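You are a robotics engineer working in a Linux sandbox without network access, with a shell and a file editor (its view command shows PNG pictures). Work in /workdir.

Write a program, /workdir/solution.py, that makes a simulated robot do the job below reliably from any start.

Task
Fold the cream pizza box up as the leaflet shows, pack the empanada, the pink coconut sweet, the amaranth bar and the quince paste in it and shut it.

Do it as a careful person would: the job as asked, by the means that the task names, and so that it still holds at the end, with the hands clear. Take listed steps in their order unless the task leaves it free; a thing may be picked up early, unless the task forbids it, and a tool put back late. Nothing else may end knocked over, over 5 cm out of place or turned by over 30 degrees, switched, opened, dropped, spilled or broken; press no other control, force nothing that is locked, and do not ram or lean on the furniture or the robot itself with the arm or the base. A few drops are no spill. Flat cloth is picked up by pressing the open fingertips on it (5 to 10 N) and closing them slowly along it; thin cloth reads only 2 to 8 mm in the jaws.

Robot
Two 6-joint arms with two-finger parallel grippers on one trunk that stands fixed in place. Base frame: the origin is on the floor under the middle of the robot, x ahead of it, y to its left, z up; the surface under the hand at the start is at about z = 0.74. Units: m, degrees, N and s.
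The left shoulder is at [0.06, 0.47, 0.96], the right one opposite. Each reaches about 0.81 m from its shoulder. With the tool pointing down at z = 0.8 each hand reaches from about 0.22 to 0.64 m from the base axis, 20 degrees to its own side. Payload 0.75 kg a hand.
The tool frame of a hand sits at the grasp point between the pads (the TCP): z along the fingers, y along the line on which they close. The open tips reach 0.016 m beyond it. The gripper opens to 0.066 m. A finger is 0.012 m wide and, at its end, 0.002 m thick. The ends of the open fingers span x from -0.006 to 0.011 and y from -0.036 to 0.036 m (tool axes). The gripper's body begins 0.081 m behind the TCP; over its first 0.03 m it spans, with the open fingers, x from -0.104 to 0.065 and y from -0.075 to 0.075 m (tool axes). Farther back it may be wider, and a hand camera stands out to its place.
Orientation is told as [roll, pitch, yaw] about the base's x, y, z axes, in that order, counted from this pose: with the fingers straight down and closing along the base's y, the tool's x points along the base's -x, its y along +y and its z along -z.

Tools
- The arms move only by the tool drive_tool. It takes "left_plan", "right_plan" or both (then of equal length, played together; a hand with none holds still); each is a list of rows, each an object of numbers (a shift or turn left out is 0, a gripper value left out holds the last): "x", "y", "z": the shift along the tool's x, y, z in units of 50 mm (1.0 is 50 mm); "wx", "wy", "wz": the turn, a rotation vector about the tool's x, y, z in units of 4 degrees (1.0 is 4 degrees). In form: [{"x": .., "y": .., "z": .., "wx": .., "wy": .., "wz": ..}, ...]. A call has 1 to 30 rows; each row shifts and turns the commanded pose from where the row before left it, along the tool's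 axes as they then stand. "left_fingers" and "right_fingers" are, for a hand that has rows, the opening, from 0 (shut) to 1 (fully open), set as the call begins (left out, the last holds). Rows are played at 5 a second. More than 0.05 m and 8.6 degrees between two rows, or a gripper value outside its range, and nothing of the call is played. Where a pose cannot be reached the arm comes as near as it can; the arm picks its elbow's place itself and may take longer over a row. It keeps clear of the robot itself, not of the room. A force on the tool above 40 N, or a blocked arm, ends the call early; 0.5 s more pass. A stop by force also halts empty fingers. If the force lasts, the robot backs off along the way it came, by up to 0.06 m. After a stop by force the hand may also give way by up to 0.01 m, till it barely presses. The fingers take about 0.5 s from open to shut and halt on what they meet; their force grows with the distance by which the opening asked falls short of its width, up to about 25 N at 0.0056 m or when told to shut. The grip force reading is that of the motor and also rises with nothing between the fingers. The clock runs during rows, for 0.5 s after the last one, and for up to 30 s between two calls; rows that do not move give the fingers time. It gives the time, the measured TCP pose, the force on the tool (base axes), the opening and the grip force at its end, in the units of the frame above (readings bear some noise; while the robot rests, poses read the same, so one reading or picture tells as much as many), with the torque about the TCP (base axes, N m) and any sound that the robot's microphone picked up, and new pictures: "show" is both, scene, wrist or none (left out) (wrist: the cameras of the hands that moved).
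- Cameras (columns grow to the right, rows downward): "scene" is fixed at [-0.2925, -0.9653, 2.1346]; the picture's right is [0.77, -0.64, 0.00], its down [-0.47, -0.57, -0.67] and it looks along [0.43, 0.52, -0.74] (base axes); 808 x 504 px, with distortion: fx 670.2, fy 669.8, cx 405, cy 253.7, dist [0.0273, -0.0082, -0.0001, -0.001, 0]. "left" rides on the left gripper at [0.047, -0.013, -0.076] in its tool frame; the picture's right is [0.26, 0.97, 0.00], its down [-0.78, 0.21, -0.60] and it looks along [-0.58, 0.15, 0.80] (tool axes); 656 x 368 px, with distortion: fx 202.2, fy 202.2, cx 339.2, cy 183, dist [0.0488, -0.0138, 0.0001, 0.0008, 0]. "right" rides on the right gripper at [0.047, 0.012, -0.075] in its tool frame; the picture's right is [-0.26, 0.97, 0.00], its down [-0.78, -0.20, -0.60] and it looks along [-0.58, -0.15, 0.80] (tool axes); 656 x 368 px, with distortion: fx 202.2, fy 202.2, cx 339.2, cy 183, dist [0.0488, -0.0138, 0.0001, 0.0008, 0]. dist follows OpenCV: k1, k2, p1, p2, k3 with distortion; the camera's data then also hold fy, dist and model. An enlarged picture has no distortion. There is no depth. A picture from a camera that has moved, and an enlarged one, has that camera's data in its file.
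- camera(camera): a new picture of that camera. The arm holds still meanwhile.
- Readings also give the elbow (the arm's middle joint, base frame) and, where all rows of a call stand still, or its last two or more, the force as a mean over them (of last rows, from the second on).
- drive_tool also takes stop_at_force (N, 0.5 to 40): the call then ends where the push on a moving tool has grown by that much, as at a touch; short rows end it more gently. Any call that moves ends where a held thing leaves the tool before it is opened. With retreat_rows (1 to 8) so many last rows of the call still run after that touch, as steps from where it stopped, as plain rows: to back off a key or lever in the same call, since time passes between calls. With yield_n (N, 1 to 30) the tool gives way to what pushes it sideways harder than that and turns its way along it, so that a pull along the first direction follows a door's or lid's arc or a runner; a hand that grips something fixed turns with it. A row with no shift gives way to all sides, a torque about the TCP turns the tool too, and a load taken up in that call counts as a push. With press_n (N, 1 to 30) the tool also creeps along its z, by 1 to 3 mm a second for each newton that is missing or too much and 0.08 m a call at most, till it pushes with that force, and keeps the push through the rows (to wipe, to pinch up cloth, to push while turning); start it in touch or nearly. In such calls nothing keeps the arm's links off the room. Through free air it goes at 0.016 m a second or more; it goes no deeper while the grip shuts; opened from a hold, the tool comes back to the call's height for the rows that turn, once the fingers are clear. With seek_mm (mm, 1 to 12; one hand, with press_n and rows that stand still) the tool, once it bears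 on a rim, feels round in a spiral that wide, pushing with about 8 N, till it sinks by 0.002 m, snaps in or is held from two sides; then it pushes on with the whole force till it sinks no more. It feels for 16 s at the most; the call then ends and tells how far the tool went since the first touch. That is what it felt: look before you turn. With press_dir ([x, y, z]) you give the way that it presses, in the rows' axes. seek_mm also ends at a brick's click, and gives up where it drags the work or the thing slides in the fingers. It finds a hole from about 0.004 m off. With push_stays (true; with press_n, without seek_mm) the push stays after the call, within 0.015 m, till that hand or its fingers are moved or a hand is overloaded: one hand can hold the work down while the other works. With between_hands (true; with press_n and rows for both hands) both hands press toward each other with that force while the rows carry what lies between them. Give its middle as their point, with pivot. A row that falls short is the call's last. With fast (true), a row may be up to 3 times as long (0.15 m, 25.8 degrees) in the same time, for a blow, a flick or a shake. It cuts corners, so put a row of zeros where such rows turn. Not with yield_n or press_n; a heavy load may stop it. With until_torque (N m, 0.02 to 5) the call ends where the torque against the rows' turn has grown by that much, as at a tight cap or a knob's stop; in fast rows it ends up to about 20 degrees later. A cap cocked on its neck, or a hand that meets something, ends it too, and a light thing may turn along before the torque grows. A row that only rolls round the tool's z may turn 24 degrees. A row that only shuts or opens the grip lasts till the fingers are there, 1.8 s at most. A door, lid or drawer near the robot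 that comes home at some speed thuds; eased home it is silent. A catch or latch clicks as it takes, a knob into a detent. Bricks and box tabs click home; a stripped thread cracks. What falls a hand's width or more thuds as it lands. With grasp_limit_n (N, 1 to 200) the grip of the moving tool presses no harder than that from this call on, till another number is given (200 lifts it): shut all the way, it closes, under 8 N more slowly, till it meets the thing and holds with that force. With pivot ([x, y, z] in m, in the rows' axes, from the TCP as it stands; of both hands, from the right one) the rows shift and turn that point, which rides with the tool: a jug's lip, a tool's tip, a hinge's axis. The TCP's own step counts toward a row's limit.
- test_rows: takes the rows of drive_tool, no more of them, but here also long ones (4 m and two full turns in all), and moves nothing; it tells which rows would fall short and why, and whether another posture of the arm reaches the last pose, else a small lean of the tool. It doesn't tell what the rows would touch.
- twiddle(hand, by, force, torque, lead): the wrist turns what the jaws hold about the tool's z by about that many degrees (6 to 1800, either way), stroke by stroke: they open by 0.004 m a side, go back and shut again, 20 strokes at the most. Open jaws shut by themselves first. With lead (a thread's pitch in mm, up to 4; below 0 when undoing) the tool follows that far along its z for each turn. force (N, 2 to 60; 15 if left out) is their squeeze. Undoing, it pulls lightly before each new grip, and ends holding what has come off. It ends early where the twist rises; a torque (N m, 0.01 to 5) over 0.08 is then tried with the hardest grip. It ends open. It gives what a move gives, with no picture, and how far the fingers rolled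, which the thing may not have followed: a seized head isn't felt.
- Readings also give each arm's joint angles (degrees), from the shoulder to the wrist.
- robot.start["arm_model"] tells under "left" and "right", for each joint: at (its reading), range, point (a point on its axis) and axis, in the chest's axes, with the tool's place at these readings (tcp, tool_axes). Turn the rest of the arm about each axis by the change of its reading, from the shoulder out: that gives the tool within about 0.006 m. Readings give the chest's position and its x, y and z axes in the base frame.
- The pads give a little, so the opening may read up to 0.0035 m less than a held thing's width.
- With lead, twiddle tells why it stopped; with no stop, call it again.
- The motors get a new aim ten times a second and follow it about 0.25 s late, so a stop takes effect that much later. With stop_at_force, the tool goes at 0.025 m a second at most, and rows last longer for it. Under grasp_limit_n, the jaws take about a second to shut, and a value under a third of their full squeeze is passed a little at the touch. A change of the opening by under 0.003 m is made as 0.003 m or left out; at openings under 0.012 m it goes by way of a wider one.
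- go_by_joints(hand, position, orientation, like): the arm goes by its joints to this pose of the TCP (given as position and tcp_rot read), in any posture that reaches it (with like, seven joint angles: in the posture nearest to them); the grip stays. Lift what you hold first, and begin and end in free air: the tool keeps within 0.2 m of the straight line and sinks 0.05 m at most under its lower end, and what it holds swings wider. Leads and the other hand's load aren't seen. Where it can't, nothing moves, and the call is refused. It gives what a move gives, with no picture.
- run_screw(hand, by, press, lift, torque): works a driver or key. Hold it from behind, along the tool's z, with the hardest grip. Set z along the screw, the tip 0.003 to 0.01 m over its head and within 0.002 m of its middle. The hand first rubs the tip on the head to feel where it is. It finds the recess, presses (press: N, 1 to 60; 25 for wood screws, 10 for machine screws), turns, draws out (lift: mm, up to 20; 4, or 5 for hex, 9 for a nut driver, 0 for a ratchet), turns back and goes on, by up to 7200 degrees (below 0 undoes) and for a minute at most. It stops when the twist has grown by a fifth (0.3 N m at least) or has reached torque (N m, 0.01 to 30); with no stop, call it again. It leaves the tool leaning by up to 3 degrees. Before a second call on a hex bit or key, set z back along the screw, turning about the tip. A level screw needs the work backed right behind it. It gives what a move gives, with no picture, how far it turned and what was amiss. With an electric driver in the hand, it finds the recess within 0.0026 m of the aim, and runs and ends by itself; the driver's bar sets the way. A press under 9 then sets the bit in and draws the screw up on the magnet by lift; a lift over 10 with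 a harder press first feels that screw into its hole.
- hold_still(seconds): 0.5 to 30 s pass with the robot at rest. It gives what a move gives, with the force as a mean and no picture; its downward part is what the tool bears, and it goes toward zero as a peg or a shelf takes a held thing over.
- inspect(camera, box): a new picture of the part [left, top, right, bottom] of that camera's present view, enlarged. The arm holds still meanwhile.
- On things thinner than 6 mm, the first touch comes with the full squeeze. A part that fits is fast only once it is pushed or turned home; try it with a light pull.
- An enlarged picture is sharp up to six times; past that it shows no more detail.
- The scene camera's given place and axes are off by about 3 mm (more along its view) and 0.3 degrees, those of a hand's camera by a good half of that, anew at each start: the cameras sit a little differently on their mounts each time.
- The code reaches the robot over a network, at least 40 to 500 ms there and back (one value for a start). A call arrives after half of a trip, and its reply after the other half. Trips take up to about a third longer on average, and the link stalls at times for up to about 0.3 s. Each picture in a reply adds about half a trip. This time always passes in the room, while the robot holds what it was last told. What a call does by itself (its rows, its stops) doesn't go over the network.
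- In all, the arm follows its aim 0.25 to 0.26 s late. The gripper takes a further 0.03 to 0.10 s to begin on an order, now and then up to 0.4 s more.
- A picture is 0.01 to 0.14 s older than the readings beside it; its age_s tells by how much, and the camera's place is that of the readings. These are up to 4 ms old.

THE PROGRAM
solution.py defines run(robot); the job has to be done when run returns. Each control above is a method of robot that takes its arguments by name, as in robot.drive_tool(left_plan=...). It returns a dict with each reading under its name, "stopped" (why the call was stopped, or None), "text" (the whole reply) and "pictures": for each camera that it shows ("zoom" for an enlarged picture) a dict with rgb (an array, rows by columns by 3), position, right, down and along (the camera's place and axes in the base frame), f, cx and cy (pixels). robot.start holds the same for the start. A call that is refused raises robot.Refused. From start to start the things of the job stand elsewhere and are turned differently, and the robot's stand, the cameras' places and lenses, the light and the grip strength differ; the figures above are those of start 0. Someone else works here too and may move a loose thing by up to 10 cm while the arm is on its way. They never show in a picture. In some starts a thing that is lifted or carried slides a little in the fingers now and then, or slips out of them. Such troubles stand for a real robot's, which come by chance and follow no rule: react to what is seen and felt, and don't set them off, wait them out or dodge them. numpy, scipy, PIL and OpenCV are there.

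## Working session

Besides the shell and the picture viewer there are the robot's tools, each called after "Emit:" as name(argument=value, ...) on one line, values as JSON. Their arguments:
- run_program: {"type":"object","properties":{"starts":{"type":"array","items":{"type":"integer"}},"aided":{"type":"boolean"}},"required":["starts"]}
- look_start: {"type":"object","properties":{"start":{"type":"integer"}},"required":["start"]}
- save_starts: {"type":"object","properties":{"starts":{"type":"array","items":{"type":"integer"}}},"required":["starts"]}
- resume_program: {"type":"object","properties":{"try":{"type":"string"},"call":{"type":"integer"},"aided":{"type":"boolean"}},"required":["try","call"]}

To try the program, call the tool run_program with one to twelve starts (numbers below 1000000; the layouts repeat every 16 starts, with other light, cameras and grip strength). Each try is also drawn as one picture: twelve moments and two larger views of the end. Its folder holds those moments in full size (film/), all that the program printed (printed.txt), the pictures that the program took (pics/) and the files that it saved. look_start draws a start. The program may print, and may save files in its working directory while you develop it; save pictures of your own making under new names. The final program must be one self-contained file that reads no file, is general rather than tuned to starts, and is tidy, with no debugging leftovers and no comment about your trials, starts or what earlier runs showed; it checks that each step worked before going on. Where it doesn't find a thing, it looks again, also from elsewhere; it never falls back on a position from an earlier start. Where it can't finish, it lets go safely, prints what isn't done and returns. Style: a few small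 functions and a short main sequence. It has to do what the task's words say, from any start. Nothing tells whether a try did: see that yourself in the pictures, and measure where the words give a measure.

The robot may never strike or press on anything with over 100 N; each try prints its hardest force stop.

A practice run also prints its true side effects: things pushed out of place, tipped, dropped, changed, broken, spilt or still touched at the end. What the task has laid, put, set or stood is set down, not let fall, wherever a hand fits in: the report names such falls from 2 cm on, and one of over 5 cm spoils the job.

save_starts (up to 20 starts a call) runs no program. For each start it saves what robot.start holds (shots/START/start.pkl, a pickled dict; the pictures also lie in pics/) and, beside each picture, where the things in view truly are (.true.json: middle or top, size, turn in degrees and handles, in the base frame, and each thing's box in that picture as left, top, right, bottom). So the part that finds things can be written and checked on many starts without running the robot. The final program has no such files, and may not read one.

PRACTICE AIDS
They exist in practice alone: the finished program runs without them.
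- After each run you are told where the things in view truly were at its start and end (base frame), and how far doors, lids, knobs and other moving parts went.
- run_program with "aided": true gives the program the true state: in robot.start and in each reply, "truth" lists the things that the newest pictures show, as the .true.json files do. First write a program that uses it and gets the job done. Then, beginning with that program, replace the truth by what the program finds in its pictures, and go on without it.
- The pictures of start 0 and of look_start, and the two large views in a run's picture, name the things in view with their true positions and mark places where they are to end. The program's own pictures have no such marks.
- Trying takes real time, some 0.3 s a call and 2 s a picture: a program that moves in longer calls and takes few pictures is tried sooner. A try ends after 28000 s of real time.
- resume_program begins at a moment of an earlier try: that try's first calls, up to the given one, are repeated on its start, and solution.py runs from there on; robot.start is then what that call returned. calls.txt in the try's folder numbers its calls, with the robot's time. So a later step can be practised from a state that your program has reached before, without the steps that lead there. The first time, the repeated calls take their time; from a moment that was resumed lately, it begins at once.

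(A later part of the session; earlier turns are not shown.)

```bash
cd /workdir && cat src/3_view.py src/4_box.py src/dev.py; cat b.sh
```

```text
# ---------------------------------------------------------------- pictures

WOOD = np.array([1.0, 0.77, 0.585])


def white_balance(views):
    """Gains that give the wooden table its standard colour, from pictures of it with the blank on it."""
    ground, colours = np.stack(np.meshgrid(np.arange(290, 590, 4.0), np.arange(-140, 400, 4.0), [TABLE]), -1)[:, :, 0], []
    for view in views:
        pixels = view.project(ground)
        colour, ahead = view.sample(view.raw, pixels), apply(inv(view.T), ground)[..., 2] > 25
        colours.append(colour[ahead & (view.sample(view.clear, pixels) > 0.99) & (colour.max(-1) < 245) & (colour[..., 0] > 50)])
    colours = np.vstack(colours)
    require(len(colours) > 1000, 'the table is not seen')
    colours /= colours[:, :1]
    blue, split = colours[:, 2], np.median(colours[:, 2])
    for _ in range(8):
        split = (np.median(blue[blue < split]) + np.median(blue[blue >= split])) / 2
    return WOOD / np.median(colours[blue < split], axis=0)


class View:
    """A picture, with its camera's corrected pose and a measure of how much each pixel looks like card."""

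    def __init__(self, picture, gains, correction=np.eye(4), mount=np.eye(4)):
        axes = Rotation.from_matrix(np.array([picture[k] for k in ('right', 'down', 'along')]).T).as_matrix()
        self.read = pose(1000 * np.array(picture['position']), axes)
        self.T = correction @ self.read @ mount
        self.focal = np.array([picture['f'], picture.get('fy', picture['f'])])
        self.centre = np.array([picture['cx'], picture['cy']])
        self.distortion = picture.get('dist', np.zeros(5))
        self.raw = cv2.GaussianBlur(picture['rgb'].astype(np.float32), (0, 0), 0.6)
        self.balance(gains)

    def balance(self, gains):
        self.rgb = (self.raw * gains).astype(np.float32)
        red, blue = self.rgb[..., 0], self.rgb[..., 2]
        self.card = blue - 0.5 * red
        self.light = cv2.GaussianBlur(red, (0, 0), 4) + 20
        robot = (red < np.where(blue > 0.72 * red, 0.42, 0.3) * np.percentile(red, 95)).astype(np.uint8)
        robot = cv2.morphologyEx(robot, cv2.MORPH_OPEN, np.ones((5, 5)))
        self.clear = 1 - cv2.dilate(robot, np.ones((7, 7))).astype(np.float32)

    def project(self, points):
        local = apply(inv(self.T), points)
        x, y = np.moveaxis(local[..., :2] / np.maximum(local[..., 2:], 1), -1, 0)
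        k1, k2, p1, p2 = self.distortion[:4]
        r = np.minimum(x * x + y * y, 4.5)
        scale = 1 + k1 * r + k2 * r * r
        x, y = x * scale + 2 * p1 * x * y + p2 * (r + 2 * x * x), y * scale + 2 * p2 * x * y + p1 * (r + 2 * y * y)
        return np.stack([x, y], -1) * self.focal + self.centre

    @staticmethod
    def sample(image, pixels):
        flat = np.clip(pixels, -9, 9999).reshape(-1, pixels.shape[-2], 2).astype(np.float32)
        values = cv2.remap(image, flat, None, cv2.INTER_LINEAR) if len(flat) else np.zeros(0)
        return values.reshape(pixels.shape[:-1] + image.shape[2:])


# ---------------------------------------------------------------- the box

def mirrored(half):
    return half + [(-u, v) for u, v in reversed(half)]


def list_panels():
    """Each panel of the flat blank: its parent, a point on its crease, its outward bearing and its outline."""
    panels = {
        'floor': (None, (0, 0), 0, mirrored([(81.5, -86.5), (81.5, 86.7)])),
        'front wall': ('floor', (0, -86.5), -90, mirrored([(82.6, -135.6), (82.6, -86.5)])),
        'wall top': ('front wall', (0, -135.6), -90, mirrored([(78.7, -142.4), (78.7, -135.6)])),
        'inner wall': ('wall top', (0, -142.4), -90, mirrored(
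            [(28, -190.8), (28, -193.8), (61, -193.8), (61, -190.8), (75.5, -190.8), (78.7, -142.4)])),
        'back wall': ('floor', (0, 86.7), 90, mirrored([(81.5, 86.7), (81.5, 135.6)])),
        'lid': ('back wall', (0, 135.6), 90, mirrored([(77.3, 135.6), (77.3, 299)])),
        'flap': ('lid', (0, 299), 90, mirrored([(72.3, 299), (60.9, 339.2)])),
    }
    for name, s in (('left', -1), ('right', 1)):
        out, side = 90 - 90 * s, f'{name} side'
        placed = lambda outline: [(s * u, v) for u, v in outline[::s]]
        panels[side] = ('floor', (s * 81.5, 0), out, placed([(81.5, -83.2), (130.7, -83.2), (130.7, 83.2), (81.5, 83.2)]))
        panels[f'{name} front ear'] = (side, (s * 106, -83.2), -90, placed(
            [(84.5, -83.2), (84.5, -144.2), (118.6, -144.2), (128.7, -123.5), (128.7, -83.2)]))
        panels[f'{name} back ear'] = (side, (s * 106, 83.2), 90, placed(
            [(84.5, 83.2), (128.7, 83.2), (128.7, 119), (118.6, 138.6), (84.5, 138.6)]))
        panels[f'{name} wing'] = ('lid', (s * 77.3, 217), out, placed(
            [(77.3, 140.2), (88, 143.8), (98, 152.2), (109, 168), (118, 186), (118, 275), (77.3, 291.5)]))
    return panels


PANELS = list_panels()
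NAMES = list(PANELS)
PARENTS = [NAMES.index(parent) if parent else -1 for parent, *_ in PANELS.values()]
CREASES = [(np.r_[point, 1.5], np.cross(np.r_[cs(out), 0], Z)) for _, point, out, _ in PANELS.values()]


def draw_blank():
    blank = np.full((1400, 1400), -1, np.int16)
    for i, (*_, outline) in enumerate(PANELS.values()):
        cv2.fillPoly(blank, [np.round(2 * np.array(outline) + 700).astype(np.int32)], i)
    return blank


BLANK = draw_blank()


def panel_at(points):
    """Which panel holds these points of the flat blank; -1 for none."""
    cells = np.clip(np.round(2 * points[..., :2] + 700), 0, 1399).astype(int)
    return BLANK[cells[..., 1], cells[..., 0]]


def list_edges():
    """Short pieces of the outlines: panel, middle, half the piece, outward normal, and the crease it lies on or 0."""
    edges = []
    for i, (*_, outline) in enumerate(PANELS.values()):
        corners = np.c_[outline, np.full(len(outline), 1.5)]
        for a, b in zip(corners, np.roll(corners, -1, axis=0)):
            count, out = round(np.linalg.norm(b - a) / 11), np.cross(unit(b - a), Z)
            for k in range(count):
                middle = a + (b - a) * (k + 0.5) / count
                j = panel_at(middle + 1.2 * out)
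                crease = max(i, j) if j >= 0 and PARENTS[max(i, j)] == min(i, j) else 0
                edges.append((i, middle, (b - a) / count / 2, out, crease))
    return [np.array(column) for column in zip(*edges)]


EDGES = list_edges()


OFFSETS = np.arange(-40, 40.1, 0.5)
Fit = namedtuple('Fit', 'score found spread support')


class Box:
    """What is believed about the box: its pose, each crease's angle, the doubt about that angle,
    its slack, by which it may change between two looks, which panels are being worked on and what it holds."""

    def __init__(self, T):
        self.T, self.angles, self.working, self.contents = T, np.zeros(len(NAMES)), [], set()
        self.doubts, self.slacks = np.full(len(NAMES), 0.3), np.zeros(len(NAMES))

    def __getitem__(self, name):
        return self.angles[NAMES.index(name)]

    def copy(self):
        return deepcopy(self)

    def adopt(self, other):
        self.T, self.angles, self.doubts = on_table(*other.T[:2, 3], heading(other.T)), other.angles, other.doubts

    def expect(self, name, angle=None, doubt=10, slack=2):
        i = NAMES.index(name)
        self.angles[i], self.doubts[i], self.slacks[i] = self.angles[i] if angle is None else angle, doubt, slack

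    def frames(self):
        """For each panel, the pose that takes its points from the flat blank to where they are."""
        frames = [self.T]
        for parent, crease, angle in zip(PARENTS[1:], CREASES[1:], self.angles[1:]):
            frames.append(frames[parent] @ about(*crease, angle))
        return np.array(frames)

    def depths(self, eye, rays):
        """How far each ray from the eye goes till it meets each panel."""
        depths = []
        for i, frame in enumerate(self.frames()):
            start, along = apply(inv(frame), eye), rays @ frame[:3, :3]
            depth = (1.5 - start[2]) / np.where(np.abs(along[:, 2]) < 1e-6, 1e-6, along[:, 2])
            depths.append(np.where((depth > 0) & (panel_at(start + depth[:, None] * along) == i), depth, np.inf))
        return np.array(depths).T

    def outline(self, eye):
        """The pieces of edge seen from the eye: panel, middle, half the piece, outward direction, and
        whether card gives way to something else there (1), the reverse (-1), or only the shade changes (0)."""
        panel, middle, half, out, crease = EDGES
        frames = self.frames()[panel]
        half, out = (np.einsum('nij,nj->ni', frames[:, :3, :3], v) for v in (half, out))
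        middle = np.einsum('nij,nj->ni', frames[:, :3, :3], middle) + frames[:, :3, 3]
        ray = unit(middle - eye)
        slant = -(ray * frames[:, :3, 2]).sum(1)
        facing = np.sign(slant)[:, None] * frames[:, :3, 2]
        cut = (crease == 0) & ((ray * out).sum(1) < -0.25)
        across = unit(np.cross(half, ray))
        across *= np.sign((across * (out - cut[:, None] * facing)).sum(1))[:, None]
        inset = np.where((crease > 0) & (slant > 0), 1.5 * np.tan(np.radians(self.angles[crease].clip(0, 110)) / 2), 0)
        near = middle + 1.5 * facing - inset[:, None] * out
        others = np.arange(len(NAMES)) != panel[:, None]
        front = np.where(others, self.depths(eye, unit(near - eye)), np.inf).min(1)
        seen = front > np.linalg.norm(near - eye, axis=1) - 1
        backed = np.isfinite(np.where(others, self.depths(eye, unit(middle + 3.5 * across - eye)), np.inf).min(1))
        faces = seen & (cut | (np.abs(slant) > 0.15)) & ((crease == 0) | (self.angles[crease] > 35))
        rims = seen & cut & backed & (self.angles[panel] > 10)
        kind = np.where(cut | ~backed, 1, 0)
        return [np.concatenate([a[faces], b[rims]]) for a, b in zip(
            (panel, near, half, across, kind), (panel, middle - 1.5 * facing, half, across, -kind))]

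    def motions(self, panel, points):
        """How points on the panels move per mm or degree of the pose and of each crease."""
        frames, motions = self.frames(), np.zeros((len(panel), 6 + len(NAMES), 3))
        motions[:, :3] = self.T[:3, :3].T
        motions[:, 3:6] = np.radians(np.cross(self.T[:3, :3].T, (points - self.T[:3, 3])[:, None]))
        while panel.any():
            for i in set(panel) - {0}:
                pivot, axis = apply(frames[i], CREASES[i][0]), frames[i][:3, :3] @ CREASES[i][1]
                motions[panel == i, 6 + i] = np.radians(np.cross(axis, points[panel == i] - pivot))
            panel = np.take(PARENTS, panel).clip(0)
        return motions

    def evidence(self, view):
        """For each piece of edge in view: the log odds of its lying at each offset across itself, how the
        offset changes with the pose and the angles, its panel and its kind."""
        pieces = self.outline(view.T[:3, 3])
        pixel = view.project(pieces[1])
        along = view.project(pieces[1] + pieces[2]) - pixel
        keep = (np.abs(pixel / view.rgb.shape[1::-1] - 0.5) < 0.53).all(1) & (np.linalg.norm(along, axis=1) > 1.2)
        keep &= apply(inv(view.T), pieces[1])[:, 2] > 25
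        panel, middle, _, across, kind, pixel, along = (a[keep] for a in (*pieces, pixel, along))
        normal = unit(along[:, ::-1] * [1, -1])
        normal *= np.sign(((view.project(middle + across) - pixel) * normal).sum(1))[:, None]
        spots = (pixel[:, None, None] + np.linspace(-0.8, 0.8, 5)[:, None, None] * along[:, None, None]
                 + OFFSETS[:, None] * normal[:, None, None])
        reach = 1.1 * normal[:, None, None]
        step = (view.sample(view.card, spots - reach) - view.sample(view.card, spots + reach)).mean(1)
        step /= view.sample(view.light, spots).mean(1) + 1
        step = np.where(kind[:, None] == 0, 0.6 * np.abs(step), kind[:, None] * step)
        odds = np.log(0.4 + (np.maximum(step, 0) / 0.045) ** 2) * np.where(kind == 0, 0.4, 1)[:, None]
        odds *= view.sample(view.clear, spots).min(1) > 0.99
        moved = view.project(middle[:, None] + 0.1 * self.motions(panel, middle)) - pixel[:, None]
        return odds, (moved * normal[:, None]).sum(2) / 0.1, panel, kind

    def track(self, views, play, blurs=(1, 0.4, 0.1)):
        """Fit the pose, which may be off by play (three shifts, three turns), and the angles to pictures."""
        doubts, change = np.r_[play, self.doubts], np.zeros(6 + len(NAMES))
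        for blur in blurs:
            odds, slopes, panel, kind = (np.concatenate(a) for a in zip(*[self.evidence(view) for view in views]))
            if len(odds) < 8:
                return Fit(-99, 0, np.diag(np.square(play)), np.zeros(len(NAMES)))
            step = scan(odds, slopes, -change, doubts, blur)
            step, weights, information = polish(odds, slopes, -change, doubts, blur, step)
            self.T, self.angles, change = self.T @ twist(step), self.angles + step[6:], change + step
        spread, at = np.linalg.inv(information), odds[np.arange(len(odds)), cell(slopes @ step)]
        self.doubts = np.sqrt(np.diag(spread))[6:]
        counted = (at != 0) & (kind != 0)
        hits, pieces = (np.bincount(panel[counted], w[counted], len(NAMES)) for w in (weights > 0.25, np.ones(len(at))))
        score = rate(odds, slopes, step[None], np.ones(len(odds)))[0] - surprise(change, doubts)
        return Fit(score, hits.sum() / (pieces.sum() + 4), spread[:6, :6], hits / (pieces + 2))

    def searched(self, view, reach, turns):
        """A copy, moved to where its silhouette best fits the card seen on the table."""
        def grid(half):
            steps = np.arange(-half, half + 1, 4.0)
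            return np.stack([*np.meshgrid(steps, steps), np.zeros((len(steps),) * 2)], -1)

        eye, size = view.T[:3, 3], 400
        ground = grid(size) + self.T[:3, 3]
        shape = np.isfinite(self.depths(eye, unit(ground.reshape(-1, 3) - eye))).any(1).reshape(ground.shape[:2])
        around = cv2.dilate(shape.astype(np.uint8), np.ones((13, 13))) - shape
        template = (shape / shape.sum() - around / around.sum()).astype(np.float32)
        like_card = np.clip((view.card / view.light - 0.17) / 0.08, -1, 1) * view.clear
        ground = grid(size + reach) + self.T[:3, 3]
        table = view.sample(like_card, view.project(ground)) * (apply(inv(view.T), ground)[..., 2] > 25)
        fits = []
        for yaw in range(-turns, turns + 1, 3):
            turned = cv2.warpAffine(template, cv2.getRotationMatrix2D((size / 4, size / 4), -yaw, 1), template.shape)
            _, best, _, cell = cv2.minMaxLoc(cv2.matchTemplate(table, turned, cv2.TM_CCORR))
            fits.append((best, yaw, *(self.T[:2, 3] + 4 * np.array(cell) - reach)))
        _, yaw, x, y = max(fits)
        moved = self.copy()
        moved.T = on_table(x, y, heading(self.T) + yaw)
        return moved


def cell(offsets):
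    return np.clip(np.round((offsets - OFFSETS[0]) * 2), 0, len(OFFSETS) - 1).astype(int)


def surprise(change, doubts):
    return 3 * np.log1p((change / doubts) ** 2 / 5).sum(-1)


def rate(odds, slopes, trials, widths):
    """How well trial changes of state lay the edges where the picture has them, each edge blurred by a width."""
    rows, levels = np.arange(len(odds)), 0.9 * 1.5 ** np.arange(7)
    blurred = np.array([cv2.GaussianBlur(np.exp(odds), (0, 1), 2 * level) for level in levels])
    table = np.log(blurred[np.abs(np.log(widths[:, None] / levels)).argmin(1), rows]).clip(None, 2.2)
    table[:, [0, -1]] = 0
    return 0.5 * table[rows, cell(trials @ slopes.T)].sum(1)


def scan(odds, slopes, prior, doubts, blur):
    """Try out places on the table, then each crease's angle in turn, allowing for what is not settled yet."""
    change, loose = np.zeros(len(doubts)), doubts * blur
    creases = [[i] for i in range(6, len(doubts)) if np.abs(slopes[:, i] * doubts[i]).max() > 1]
    for group in [[0, 1, 5]] + creases:
        grid = np.stack(np.meshgrid(*[np.linspace(-3, 3, 91 if len(group) == 1 else 21)] * len(group)), -1)
        trials = np.tile(change, (grid.size // len(group), 1))
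        trials[:, group] += grid.reshape(-1, len(group)) * doubts[group] * max(blur, 0.4)
        loose[group] *= 0.12
        widths = np.sqrt(((slopes * loose) ** 2).sum(1) + 0.8)
        change = trials[(rate(odds, slopes, trials, widths) - surprise(trials - prior, doubts)).argmax()]
    return change


def polish(odds, slopes, prior, doubts, blur, change):
    """Settle all of the state together on the nearest edges. Also gives each edge's weight and the information."""
    tilt = np.linalg.norm((slopes * doubts * blur)[:, 2:5], axis=1)
    for share in (1, 0.7, 0.5, 0.3, 0.2, 0.1, 0, 0):
        width, miss = (1 + share * (1.5 + tilt))[:, None], OFFSETS - (slopes @ change)[:, None]
        belief = (np.exp(odds) - 1.2).clip(0, 400) * np.exp(-0.5 * (miss / width) ** 2) / (5 * width)
        belief /= belief.sum(1, keepdims=True) + 1.5
        information = slopes.T @ (slopes * belief.sum(1)[:, None]) / 2 + np.diag(doubts ** -2.0)
        pull = slopes.T @ (belief * miss).sum(1) / 2 + (prior - change) / doubts ** 2
        change = change + np.linalg.solve(information, pull)
    return change, belief.sum(1), information




# ================================================================ development hooks
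import os, pickle, sys, time
np.set_printoptions(precision=1, suppress=True, linewidth=250)
LOG = open('log.txt', 'a')
def log(*a): print(*a, file=LOG, flush=True)
SH = dict(zip(NAMES, '- FW WT IW BW LID LF SL FL BL WL SR FR BR WR'.split()))
D = dict(truth={}, fresh=set(), G=None, n=0, time=0, T=None, said=np.zeros(len(NAMES)))
RESCUE, RESCUE_FOOD, STOP, MISHAPS = False, False, None, 4
def tname(n): return 'cream pizza box ' + {'flap': 'lid flap', 'left wing': 'left lid wing', 'right wing': 'right lid wing'}.get(n, n)
def where(skip=('look', 'perceive', 'confirm', 'approach', 'inspect', 'bend', '<lambda>', 'run', 'call', 'play', 'move', 'travel', 'send', 'dump', 'note', 'wait')):
    f, out = sys._getframe(1), []
    while f:
        c = f.f_code.co_name
        if f.f_code.co_filename == where.__code__.co_filename and c not in skip and not c.startswith('dev_'):
            k = f.f_locals.get('name', f.f_locals.get('wall', '')) if len(out) == 0 else ''
            out.append(c + (':' + SH.get(k, k)[:4] if isinstance(k, str) and k else ''))
        f = f.f_back
    return out[0] if out else ''
class Spy:
    def __init__(s, robot): s.robot, s.start, s.Refused = robot, robot.start, robot.Refused; s.note(robot.start)
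    def note(s, r):
        D['time'] = r.get('time', D['time']); D['reply'] = r
        T = {t['name']: t for t in r.get('truth', [])}
        D['truth'].update(T); D['fresh'] |= set(T)
        if 'cream pizza box' in T:
            b = T['cream pizza box']; yaw = np.radians(b['yaw'])
            A, B = [(0, 0)], [b['centre'][:2]]
            for n, p in {'left side': (-81.5, 0), 'right side': (81.5, 0), 'front wall': (0, -86.5), 'back wall': (0, 86.7)}.items():
                if tname(n) in T: A.append(p); B.append(T[tname(n)]['pivot'][:2])
            A, B = np.array(A), 1000 * np.array(B); a, c = A - A.mean(0), B - B.mean(0)
            if len(A) > 2: yaw = np.clip(np.arctan2((a[:, 0] * c[:, 1] - a[:, 1] * c[:, 0]).sum(), (a * c).sum()), yaw - .0087, yaw + .0087)
            R = turn(Z, np.degrees(yaw)); D['T'] = pose(np.r_[B.mean(0) - R[:2, :2] @ A.mean(0), TABLE], R)
        if r.get('stopped'): log('  STOP', where(), r['stopped'][:70])
        for l in r.get('text', '').split('\n'):
            if 'heard' in l or 'short' in l: log('  TEXT', D['time'], l[:160])
    def __getattr__(s, n):
        def dev_call(**k):
            try: r = getattr(s.robot, n)(**k)
            except s.Refused as e: log('  REFUSED', where(), str(e)[:200]); raise
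            s.note(r); return r
        return dev_call
def true_angles(): return np.array([D['truth'].get(tname(n), {}).get('now', 0.) for n in NAMES])
def said(every=False):
    A = true_angles(); s = ' '.join('%s%d' % (SH[n], round(a)) for n, a, o in zip(NAMES, A, D['said']) if abs(a - o) > 2.5 or every and abs(a) > 2)
    D['said'] = np.where(np.abs(A - D['said']) > 2.5, A, D['said']); return s
TRACE = open('trace.txt', 'a')
call0 = Arm.call
def dev_traced(arm, control, **k):
    out = call0(arm, control, **k); r = D['reply']; f = sys._getframe(1)
    while f.f_code.co_name in ('call', 'play', 'move', 'travel', 'send', 'wait', 'dev_traced'): f = f.f_back
    s = '%6.1f %s:%d %s%s' % (r['time'], where(), f.f_lineno, arm.hand[0], {'drive_tool': len(k.get(arm.hand + '_plan', [])), 'go_by_joints': 'J'}.get(control, 'W'))
    if D['T'] is not None and D['G'] is not None:
        B = inv(D['G'] @ D['T']); I = lambda v: ','.join('%.0f' % x for x in v); P = lambda v: '%.0f,%.0f,%.1f' % tuple(v)
        A = true_angles(); old = D.get('traced', 0 * A); D['traced'] = np.where(np.abs(A - old) > 1, A, old); b = np.r_[D['T'][:2, 3], heading(D['T'])]
        s += ' +[%s] -[%s] w%.1f g%.0f F[%s]' % (P(apply(B, arm.tip(1))), P(apply(B, arm.tip(-1))), arm.width, r[arm.hand + '_grasp_force'], I(r[arm.hand + '_ft_force']))
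        s += ' |F|%.0f/%.0f ' % tuple(np.linalg.norm(r[a.hand + '_ft_force']) for a in (arm, arm.other))
        s += ' '.join('%s%d' % (SH[n], round(a)) for n, a, o in zip(NAMES, A, old) if abs(a - o) > 1)
        if np.abs((b - D.get('box', 0 * b)) / [1.5, 1.5, 1]).max() > 1: s += ' box' + I(b); D['box'] = b
    print(s, out[:40], file=TRACE, flush=True); return out
Arm.call = dev_traced
view0 = Arm.view
def dev_view(arm):
    p = arm.robot.camera(camera=arm.hand)['pictures'][arm.hand]; C = arm.T @ inv(arm.fk(arm.q))
    v = View(p, arm.gains, C, arm.mount); D.setdefault('views', []).append(((p, arm.gains, C, arm.mount), arm.hand, arm.q, arm.width)); return v
Arm.view = dev_view
def dump(kind, **k):
    os.makedirs('data', exist_ok=True); D['n'] += 1
    pickle.dump(dict(k, views=D['views'], true=D['T'], G=D['G'], A=true_angles(), fresh=np.array([tname(n) in D['fresh'] for n in NAMES]), truth=D['truth'], tag=where()), open('data/%03d_%s.pkl' % (D['n'], kind), 'wb'))
perceive0 = perceive
def dev_look(arm, real):
    D['views'], D['fresh'] = [], set(); prior = real.copy()
    found, box = perceive0(arm, real); ok = found > 0.35
    dump('look', prior=prior.__dict__, args=((), {}))
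    if D['T'] is None: log(D['n'], where(), '%.2f' % found); return found, box
    T, A = D['G'] @ D['T'], true_angles(); fresh = np.array([tname(n) in D['fresh'] for n in NAMES])
    e, da = untwist(inv(T) @ box.T)[[0, 1, 5]], (box.angles - A) * fresh
    bad = not ok or np.abs(e / [3, 3, 1.7]).max() > 1 or np.abs(da).max() > 6
    moved = untwist(inv(prior.T) @ T)[[0, 1, 5]]; s = said()
    if bad or s or np.abs(moved / [5, 5, 2.5]).max() > 1:
        log(D['n'], where(), s, *(['moved %s' % moved.round().astype(int)] if np.abs(moved / [5, 5, 2.5]).max() > 1 else []),
            *(['| OFF' if ok else '| LOST %.2f' % found, e.round().astype(int), *['%s%+d' % (SH[n], d) for n, d in zip(NAMES, da) if abs(d) > 6]] if bad else []))
    return found, box
perceive = dev_look
locate0 = locate
def true_food(food):
    t = D['truth'].get(food.name)
    return None if t is None else D['G'] @ pose([1000 * t['centre'][0], 1000 * t['centre'][1], 1000 * t['foot_top_z'][0]], turn(Z, t['yaw']))
def dev_locate(view, food, near, reach, least=1):
    D['views'] = D['views'][-1:]; score, _ = spot(view, food, near, reach); T = locate0(view, food, near, reach, least); R = true_food(food)
    dump('food', food=food.name, near=near, reach=reach)
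    if R is None: log(D['n'], where(), food.name[:4], '%.2f' % score, None if T is None else T[:3, 3].round()); return T
    e = None if T is None else untwist(inv(R) @ T)[[0, 1, 2, 5]]
    if e is not None: e[3] = (e[3] + 90) % 180 - 90 if food.symmetry > 1 else 0
    if (e is None) != (where() == 'packed' and np.abs(apply(inv(D['G'] @ D['T']), R[:3, 3])).max() > 80) or e is not None and np.abs(e / [4, 4, 4, 6]).max() > 1 or where() == 'packed' and score > .2: log(D['n'], where(), food.name[:4], '%.2f' % score, None if e is None else e.round().astype(int), apply(inv(D['G'] @ D['T']), R[:3, 3]).round().astype(int), round(heading(R)))
    return R if RESCUE_FOOD and food.name in D['fresh'] and (e is None or np.abs(e / [5, 8, 4, 8]).max() > 1) else T
locate = dev_locate
take0, put0 = take, put
def dev_take(arm, *a): T = take0(arm, *a); log('  BLOCKED' if T is None else '  width %.1f z %.1f' % (arm.width, apply(T, TIP)[2] - TABLE)); return T
take = dev_take
calibrate0 = calibrate
def dev_calibrate(arm, box, play, *a):
    D['views'] = []; before = box.T
    try: calibrate0(arm, box, play, *a)
    finally:
        dump('cal', before=before, play=play, start={k: v for k, v in arm.robot.start.items() if k != 'truth'})
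        if D['T'] is not None and play > 5: D['G'] = box.T @ inv(D['T'])
        log('cal', arm.hand, arm.offsets, untwist(arm.mount), *([untwist(inv(D['T']) @ box.T)[[0, 1, 5]]] if D['T'] is not None else []))
calibrate = dev_calibrate
def zoom(robot, box, half=130):
    c = D['scene']; v = apply(box.T, [0, 0, 20]) / 1000 - c['position']; z = v @ c['along']
    u, w, h = c['cx'] + c['f'] * (v @ c['right']) / z, c['cy'] + c['f'] * (v @ c['down']) / z, c['f'] * half / 1000 / z
    robot.inspect(camera='scene', box=[int(max(0, u - h * 1.6)), int(max(0, w - h)), int(min(808, u + h * 1.6)), int(min(504, w + h))])
def mark(name, left, right, box):
    left.robot.camera(camera='scene'); r = left.robot.hold_still(seconds=0.5)
    log('MARK', name, r['time'], *([D['T'][:2, 3].round(), round(heading(D['T'])), said(True)] if D['T'] is not None else []), time.strftime('%M:%S'))
    state = dict(name=name, arms=[{k: v for k, v in a.__dict__.items() if k not in ('robot', 'other')} for a in (left, right)], box=box.__dict__, D={k: v for k, v in D.items() if k not in ('views', 'reply')})
    pickle.dump(state, open('/workdir/tmp/marks/%.1f_%.4f.pkl' % (r['time'], r['left_position'][0]), 'wb'))
def resumed(robot):
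    s = robot.start
    off = lambda f: abs(float(f.split('_')[0]) - s['time']) + 1000 * abs(float(f.split('_')[1][:-4]) - s['left_position'][0])
    f = min(os.listdir('/workdir/tmp/marks'), key=off); assert off(f) < 1.5, f
    m = pickle.load(open('/workdir/tmp/marks/' + f, 'rb')); D.update(m['D'])
    left, right, box = Arm.__new__(Arm), Arm.__new__(Arm), Box(np.eye(4)); box.__dict__.update(m['box'])
    for a, b, d in zip((left, right), (right, left), m['arms']): a.__dict__.update(dict(calibrated=True), **d, robot=robot, other=b)
    return left, right, box, m['name']
def run(robot):
    robot = Spy(robot); names = [s.__name__ for s, _ in STEPS]; first = 0
    if robot.start['time'] > 0:
        left, right, box, name = resumed(robot); first = names.index(name) + 1
    else:
        left, right = Arm(robot, 'left'), Arm(robot, 'right'); left.other, right.other = right, left
        box = Box(on_table(430, 100)); D['scene'] = {k: v for k, v in robot.start['pictures']['scene'].items() if k != 'rgb'}
    def dev_step(step):
        def dev_wrapped(*a):
            try: step(*a)
            except Mishap as e:
                import traceback
                zoom(robot, box); robot.camera(camera='scene')
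                log('MISHAP', e, '<'.join('%s:%d' % (f.name, f.lineno) for f in traceback.extract_tb(e.__traceback__)[:0:-1] if f.name not in ('require', '<lambda>') and f.name[:4] != 'dev_'), said(True))
                D['mishaps'] = D.get('mishaps', 0) + 1
                if D['mishaps'] > MISHAPS: raise StopIteration
                raise
        dev_wrapped.__name__ = step.__name__
        if step.__name__ == 'calibrate_left': globals()['calibrate_left'] = dev_wrapped
        return dev_wrapped
    for step, _ in STEPS[first:]:
        try:
            if not attempt(dev_step(step), left, right, box): return log('FAILED', step.__name__)
        except StopIteration: return log('FAILED', step.__name__)
        mark(step.__name__, left, right, box)
        if step.__name__ == STOP: break
    else: withdraw(left, right); robot.camera(camera='scene'); log('END', said(True))
    zoom(robot, box)
mark0 = mark
def mark(name, left, right, box):
    mark0(name, left, right, box)
    if name == 'pack' and D['T'] is not None: log('FOODS', *['%s %s y%d t%d;' % (f.name[:4], apply(inv(D['G'] @ D['T']), true_food(f)[:3, 3]).round().astype(int), D['truth'][f.name]['yaw'], D['truth'][f.name]['tilt']) for f in FOODS])
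#!/bin/bash
# ./b.sh [dev [extra.py]] -> solution.py
cd /workdir/src; F="$(ls [1-8]_*.py)"; [ -n "$1" ] && F="$F dev.py $2"; cat $F > ../solution.py; python3 -m py_compile ../solution.py; date +%T
```

View /workdir/runs/092_start249/film.png

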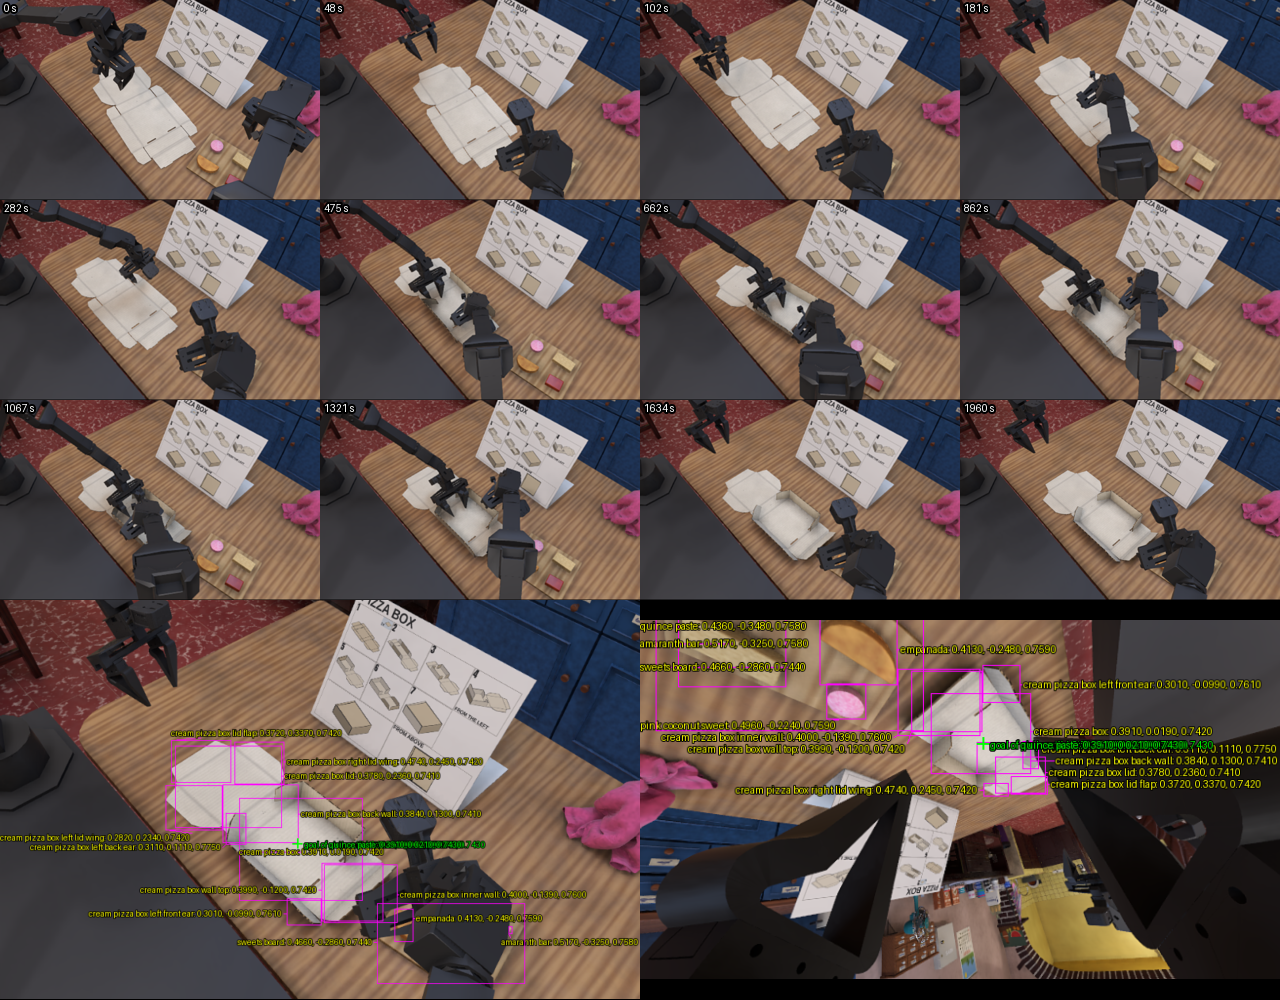

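```bash
cd /workdir && cat tmp/sh.py; awk 'NR%1==0' runs/092_start249/calls.txt | grep -n camera | sed -n 55,150p | cut -c1-90 | awk '{printf "%s | ", $0} NR%3==0{print ""}'; ls runs/092_start249/pics | grep png | sed -n 55,150p | tr '\n' ' '
```

```text
import cv2, numpy as np, sys
d='runs/%s/pics/'%sys.argv[1]; ims=[]
for n in sys.argv[2:]:
    im=cv2.resize(cv2.imread(d+n+'.png'),(656,368)); cv2.putText(im,n,(5,20),0,0.6,(0,0,255),2); ims.append(im)
while len(ims)%2: ims.append(0*ims[0])
cv2.imwrite('tmp/sh.png',np.vstack([np.hstack(ims[i:i+2]) for i in range(0,len(ims),2)]))
180:180 356.8 s camera | 181:181 357.3 s camera | 185:185 388.4 s camera | 
186:186 388.9 s camera | 188:188 393.5 s camera | 189:189 394.0 s camera | 
193:193 404.3 s camera | 194:194 404.7 s camera | 196:196 408.8 s camera | 
197:197 409.3 s camera | 199:199 412.1 s camera | 200:200 412.6 s camera | 
202:202 415.1 s camera | 203:203 415.7 s camera | 205:205 418.2 s camera | 
206:206 418.7 s camera | 208:208 421.1 s camera | 209:209 421.6 s camera | 
214:214 454.0 s camera | 215:215 454.5 s camera | 218:218 465.3 s camera | 
219:219 465.8 s camera | 227:227 485.0 s camera | 228:228 485.6 s camera | 
230:230 489.0 s camera | 231:231 489.5 s camera | 239:239 508.9 s camera | 
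240:240 509.4 s camera | 246:246 528.1 s camera | 247:247 528.6 s camera | 
256:256 541.9 s camera | 257:257 542.4 s camera | 260:260 548.5 s camera | 
261:261 549.0 s camera | 266:266 559.1 s camera | 267:267 559.6 s camera | 
282:282 585.5 s camera | 283:283 586.0 s camera | 286:286 590.5 s camera | 
287:287 591.0 s camera | 303:303 618.4 s camera | 304:304 618.9 s camera | 
307:307 627.0 s camera | 308:308 627.5 s camera | 316:316 647.4 s camera | 
317:317 647.8 s camera | 319:319 654.3 s camera | 320:320 654.8 s camera | 
322:322 662.1 s camera | 323:323 662.6 s camera | 325:325 666.3 s camera | 
326:326 666.8 s camera | 328:328 670.1 s camera | 329:329 670.6 s camera | 
341:341 705.4 s camera | 342:342 705.9 s camera | 345:345 721.1 s camera | 
346:346 721.5 s camera | 355:355 735.2 s camera | 356:356 735.6 s camera | 
360:360 743.8 s camera | 361:361 744.3 s camera | 370:370 758.4 s camera | 
371:371 758.9 s camera | 374:374 763.8 s camera | 375:375 764.3 s camera | 
380:380 774.2 s camera | 381:381 774.7 s camera | 397:397 802.8 s camera | 
398:398 803.3 s camera | 400:400 809.7 s camera | 401:401 810.2 s camera | 
407:407 821.4 s camera | 408:408 821.9 s camera | 416:416 841.0 s camera | 
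417:417 841.5 s camera | 419:419 844.9 s camera | 420:420 845.4 s camera | 
426:426 856.3 s camera | 427:427 856.8 s camera | 433:433 869.2 s camera | 
434:434 869.8 s camera | 443:443 908.4 s camera | 444:444 908.9 s camera | 
446:446 915.9 s camera | 447:447 916.4 s camera | 456:456 954.9 s camera | 
457:457 955.4 s camera | 459:459 962.3 s camera | 460:460 962.7 s camera | 
469:469 1001.2 s camera | 470:470 1001.7 s camera | 480:480 1032.6 s camera | 
481:481 1033.1 s camera | 483:483 1040.8 s camera | 484:484 1041.2 s camera | 
211_right.png 213_left.png 214_right.png 216_left.png 217_right.png 222_left.png 223_right.png 225_left.png 226_right.png 230_left.png 232_right.png 234_left.png 235_right.png 237_left.png 238_right.png 240_left.png 241_right.png 243_left.png 244_right.png 246_left.png 247_right.png 253_left.png 254_right.png 257_left.png 258_right.png 267_left.png 268_right.png 270_left.png 271_right.png 280_left.png 281_right.png 287_left.png 288_right.png 298_left.png 299_right.png 302_left.png 303_right.png 308_right.png 310_left.png 325_right.png 326_left.png 330_right.png 331_left.png 347_right.png 348_left.png 352_right.png 353_left.png 361_right.png 362_left.png 364_right.png 365_left.png 368_right.png 369_left.png 371_right.png 372_left.png 374_right.png 375_left.png 388_left.png 389_right.png 392_left.png 393_right.png 402_left.png 403_right.png 408_left.png 409_right.png 418_left.png 419_right.png 422_left.png 423_right.png 428_right.png 429_left.png 446_right.png 447_left.png 449_right.png 450_left.png 457_right.png 458_left.png 466_right.png 467_left.png 469_right.png 470_left.png 476_left.png 477_right.png 484_right.png 485_left.png 495_right.png 496_left.png 498_right.png 499_left.png 508_right.png 509_left.png 512_right.png 513_left.png 522_right.png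 523_left.png 534_left.png 
```

```bash
cd /workdir && python3 tmp/sh.py 092_start249 325_right 347_right 352_right 361_right 364_right 368_right 371_right 374_right; sed -n 300,345p runs/092_start249/calls.txt | cut -c1-60 | awk '{printf "%s | ", $0} NR%4==0{print ""}'
```

```text
300 615.2 s drive_tool | 301 617.0 s drive_tool | 302 618.0 s drive_tool | 303 618.4 s camera | 
304 618.9 s camera | 305 620.7 s drive_tool | 306 626.6 s drive_tool | 307 627.0 s camera | 
308 627.5 s camera | 309 629.6 s drive_tool | 310 631.7 s drive_tool | 311 636.7 s drive_tool | 
312 641.6 s hold_still | 313 644.7 s drive_tool | 314 646.0 s drive_tool | 315 647.0 s drive_tool | 
316 647.4 s camera | 317 647.8 s camera | 318 654.0 s drive_tool | 319 654.3 s camera | 
320 654.8 s camera | 321 661.8 s drive_tool | 322 662.1 s camera | 323 662.6 s camera | 
324 666.0 s drive_tool | 325 666.3 s camera | 326 666.8 s camera | 327 669.6 s drive_tool | 
328 670.1 s camera | 329 670.6 s camera | 330 674.0 s drive_tool | 331 676.2 s drive_tool | 
332 677.6 s drive_tool | 333 679.7 s drive_tool | 334 680.8 s go_by_joints | 335 682.0 s drive_tool | 
336 689.0 s drive_tool | 337 691.5 s drive_tool | 338 699.5 s drive_tool | 339 701.9 s drive_tool | 
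340 705.1 s drive_tool | 341 705.4 s camera | 342 705.9 s camera | 343 715.3 s drive_tool | 
344 720.8 s drive_tool | 345 721.1 s camera | 
```

View /workdir/tmp/sh.png

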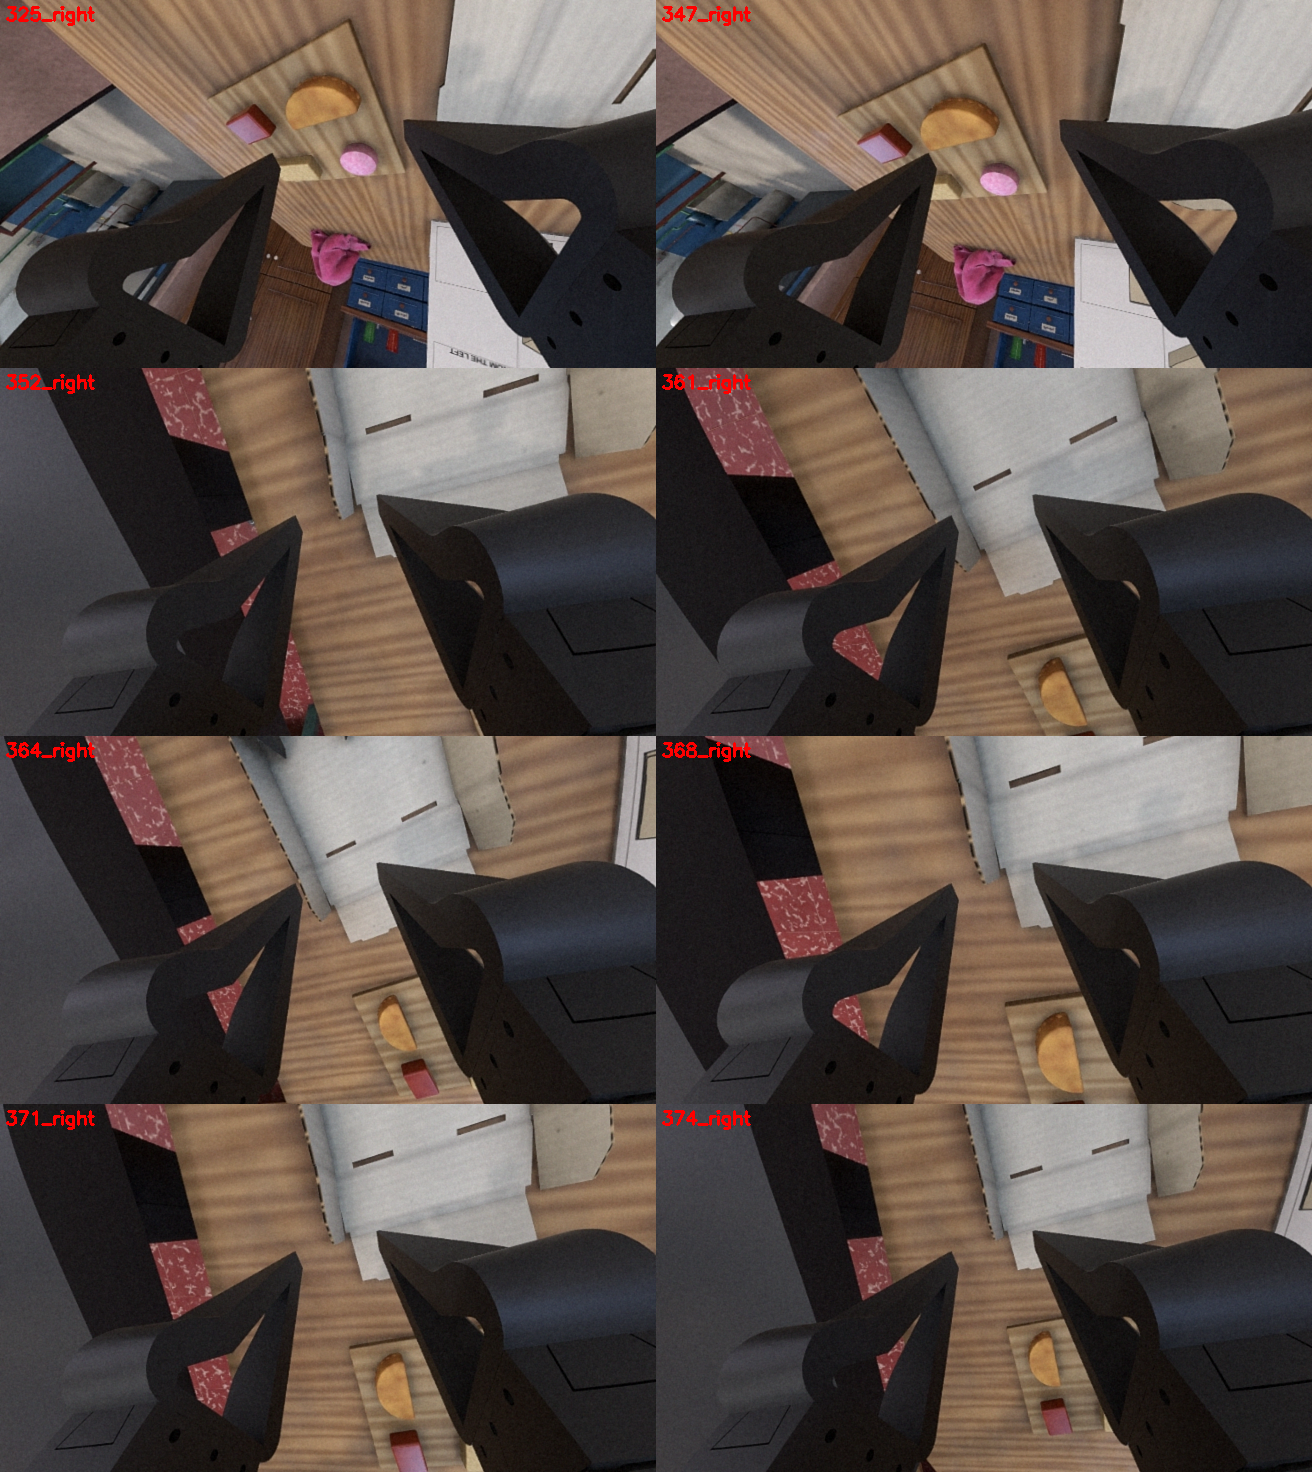

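```bash
cd /workdir && cat src/x_stop.py; echo "STOP='fold_front'" > src/x_stop.py; ./b.sh dev x_stop.py; du -sh /workdir; df -h /workdir | tail -1; cat lgs.sh tr.sh
```

```text
STOP, MISHAPS = 'fold_front', 0
13:02:49
7.3G	/workdir
/dev/vda        252G  8.7G   73G  11% /
#!/bin/bash
# ./lgs.sh RUN [regex] -> the lines of note in all logs of a run
cd /workdir; for D in runs/$1_*/; do echo "== $D"; grep -E "${2:-MISHAP|FAILED|STOP|REFUSED|LOST|TEXT|MARK shut|^cal}" $D/log.txt | cut -c1-${3:-170}; grep -A12 Traceback $D/printed.txt | tail -3; done
#!/bin/bash
# tr.sh RUNDIR regex
grep -E "$2" /workdir/runs/$1/trace.txt | awk '!/ lJ | rJ /' | sed -E 's/^ *[0-9.]+ [a-z_]+//; s/stopped in row.*/STOP/; s/ \|F\|[0-9]+\// H/' | cut -c1-140
```

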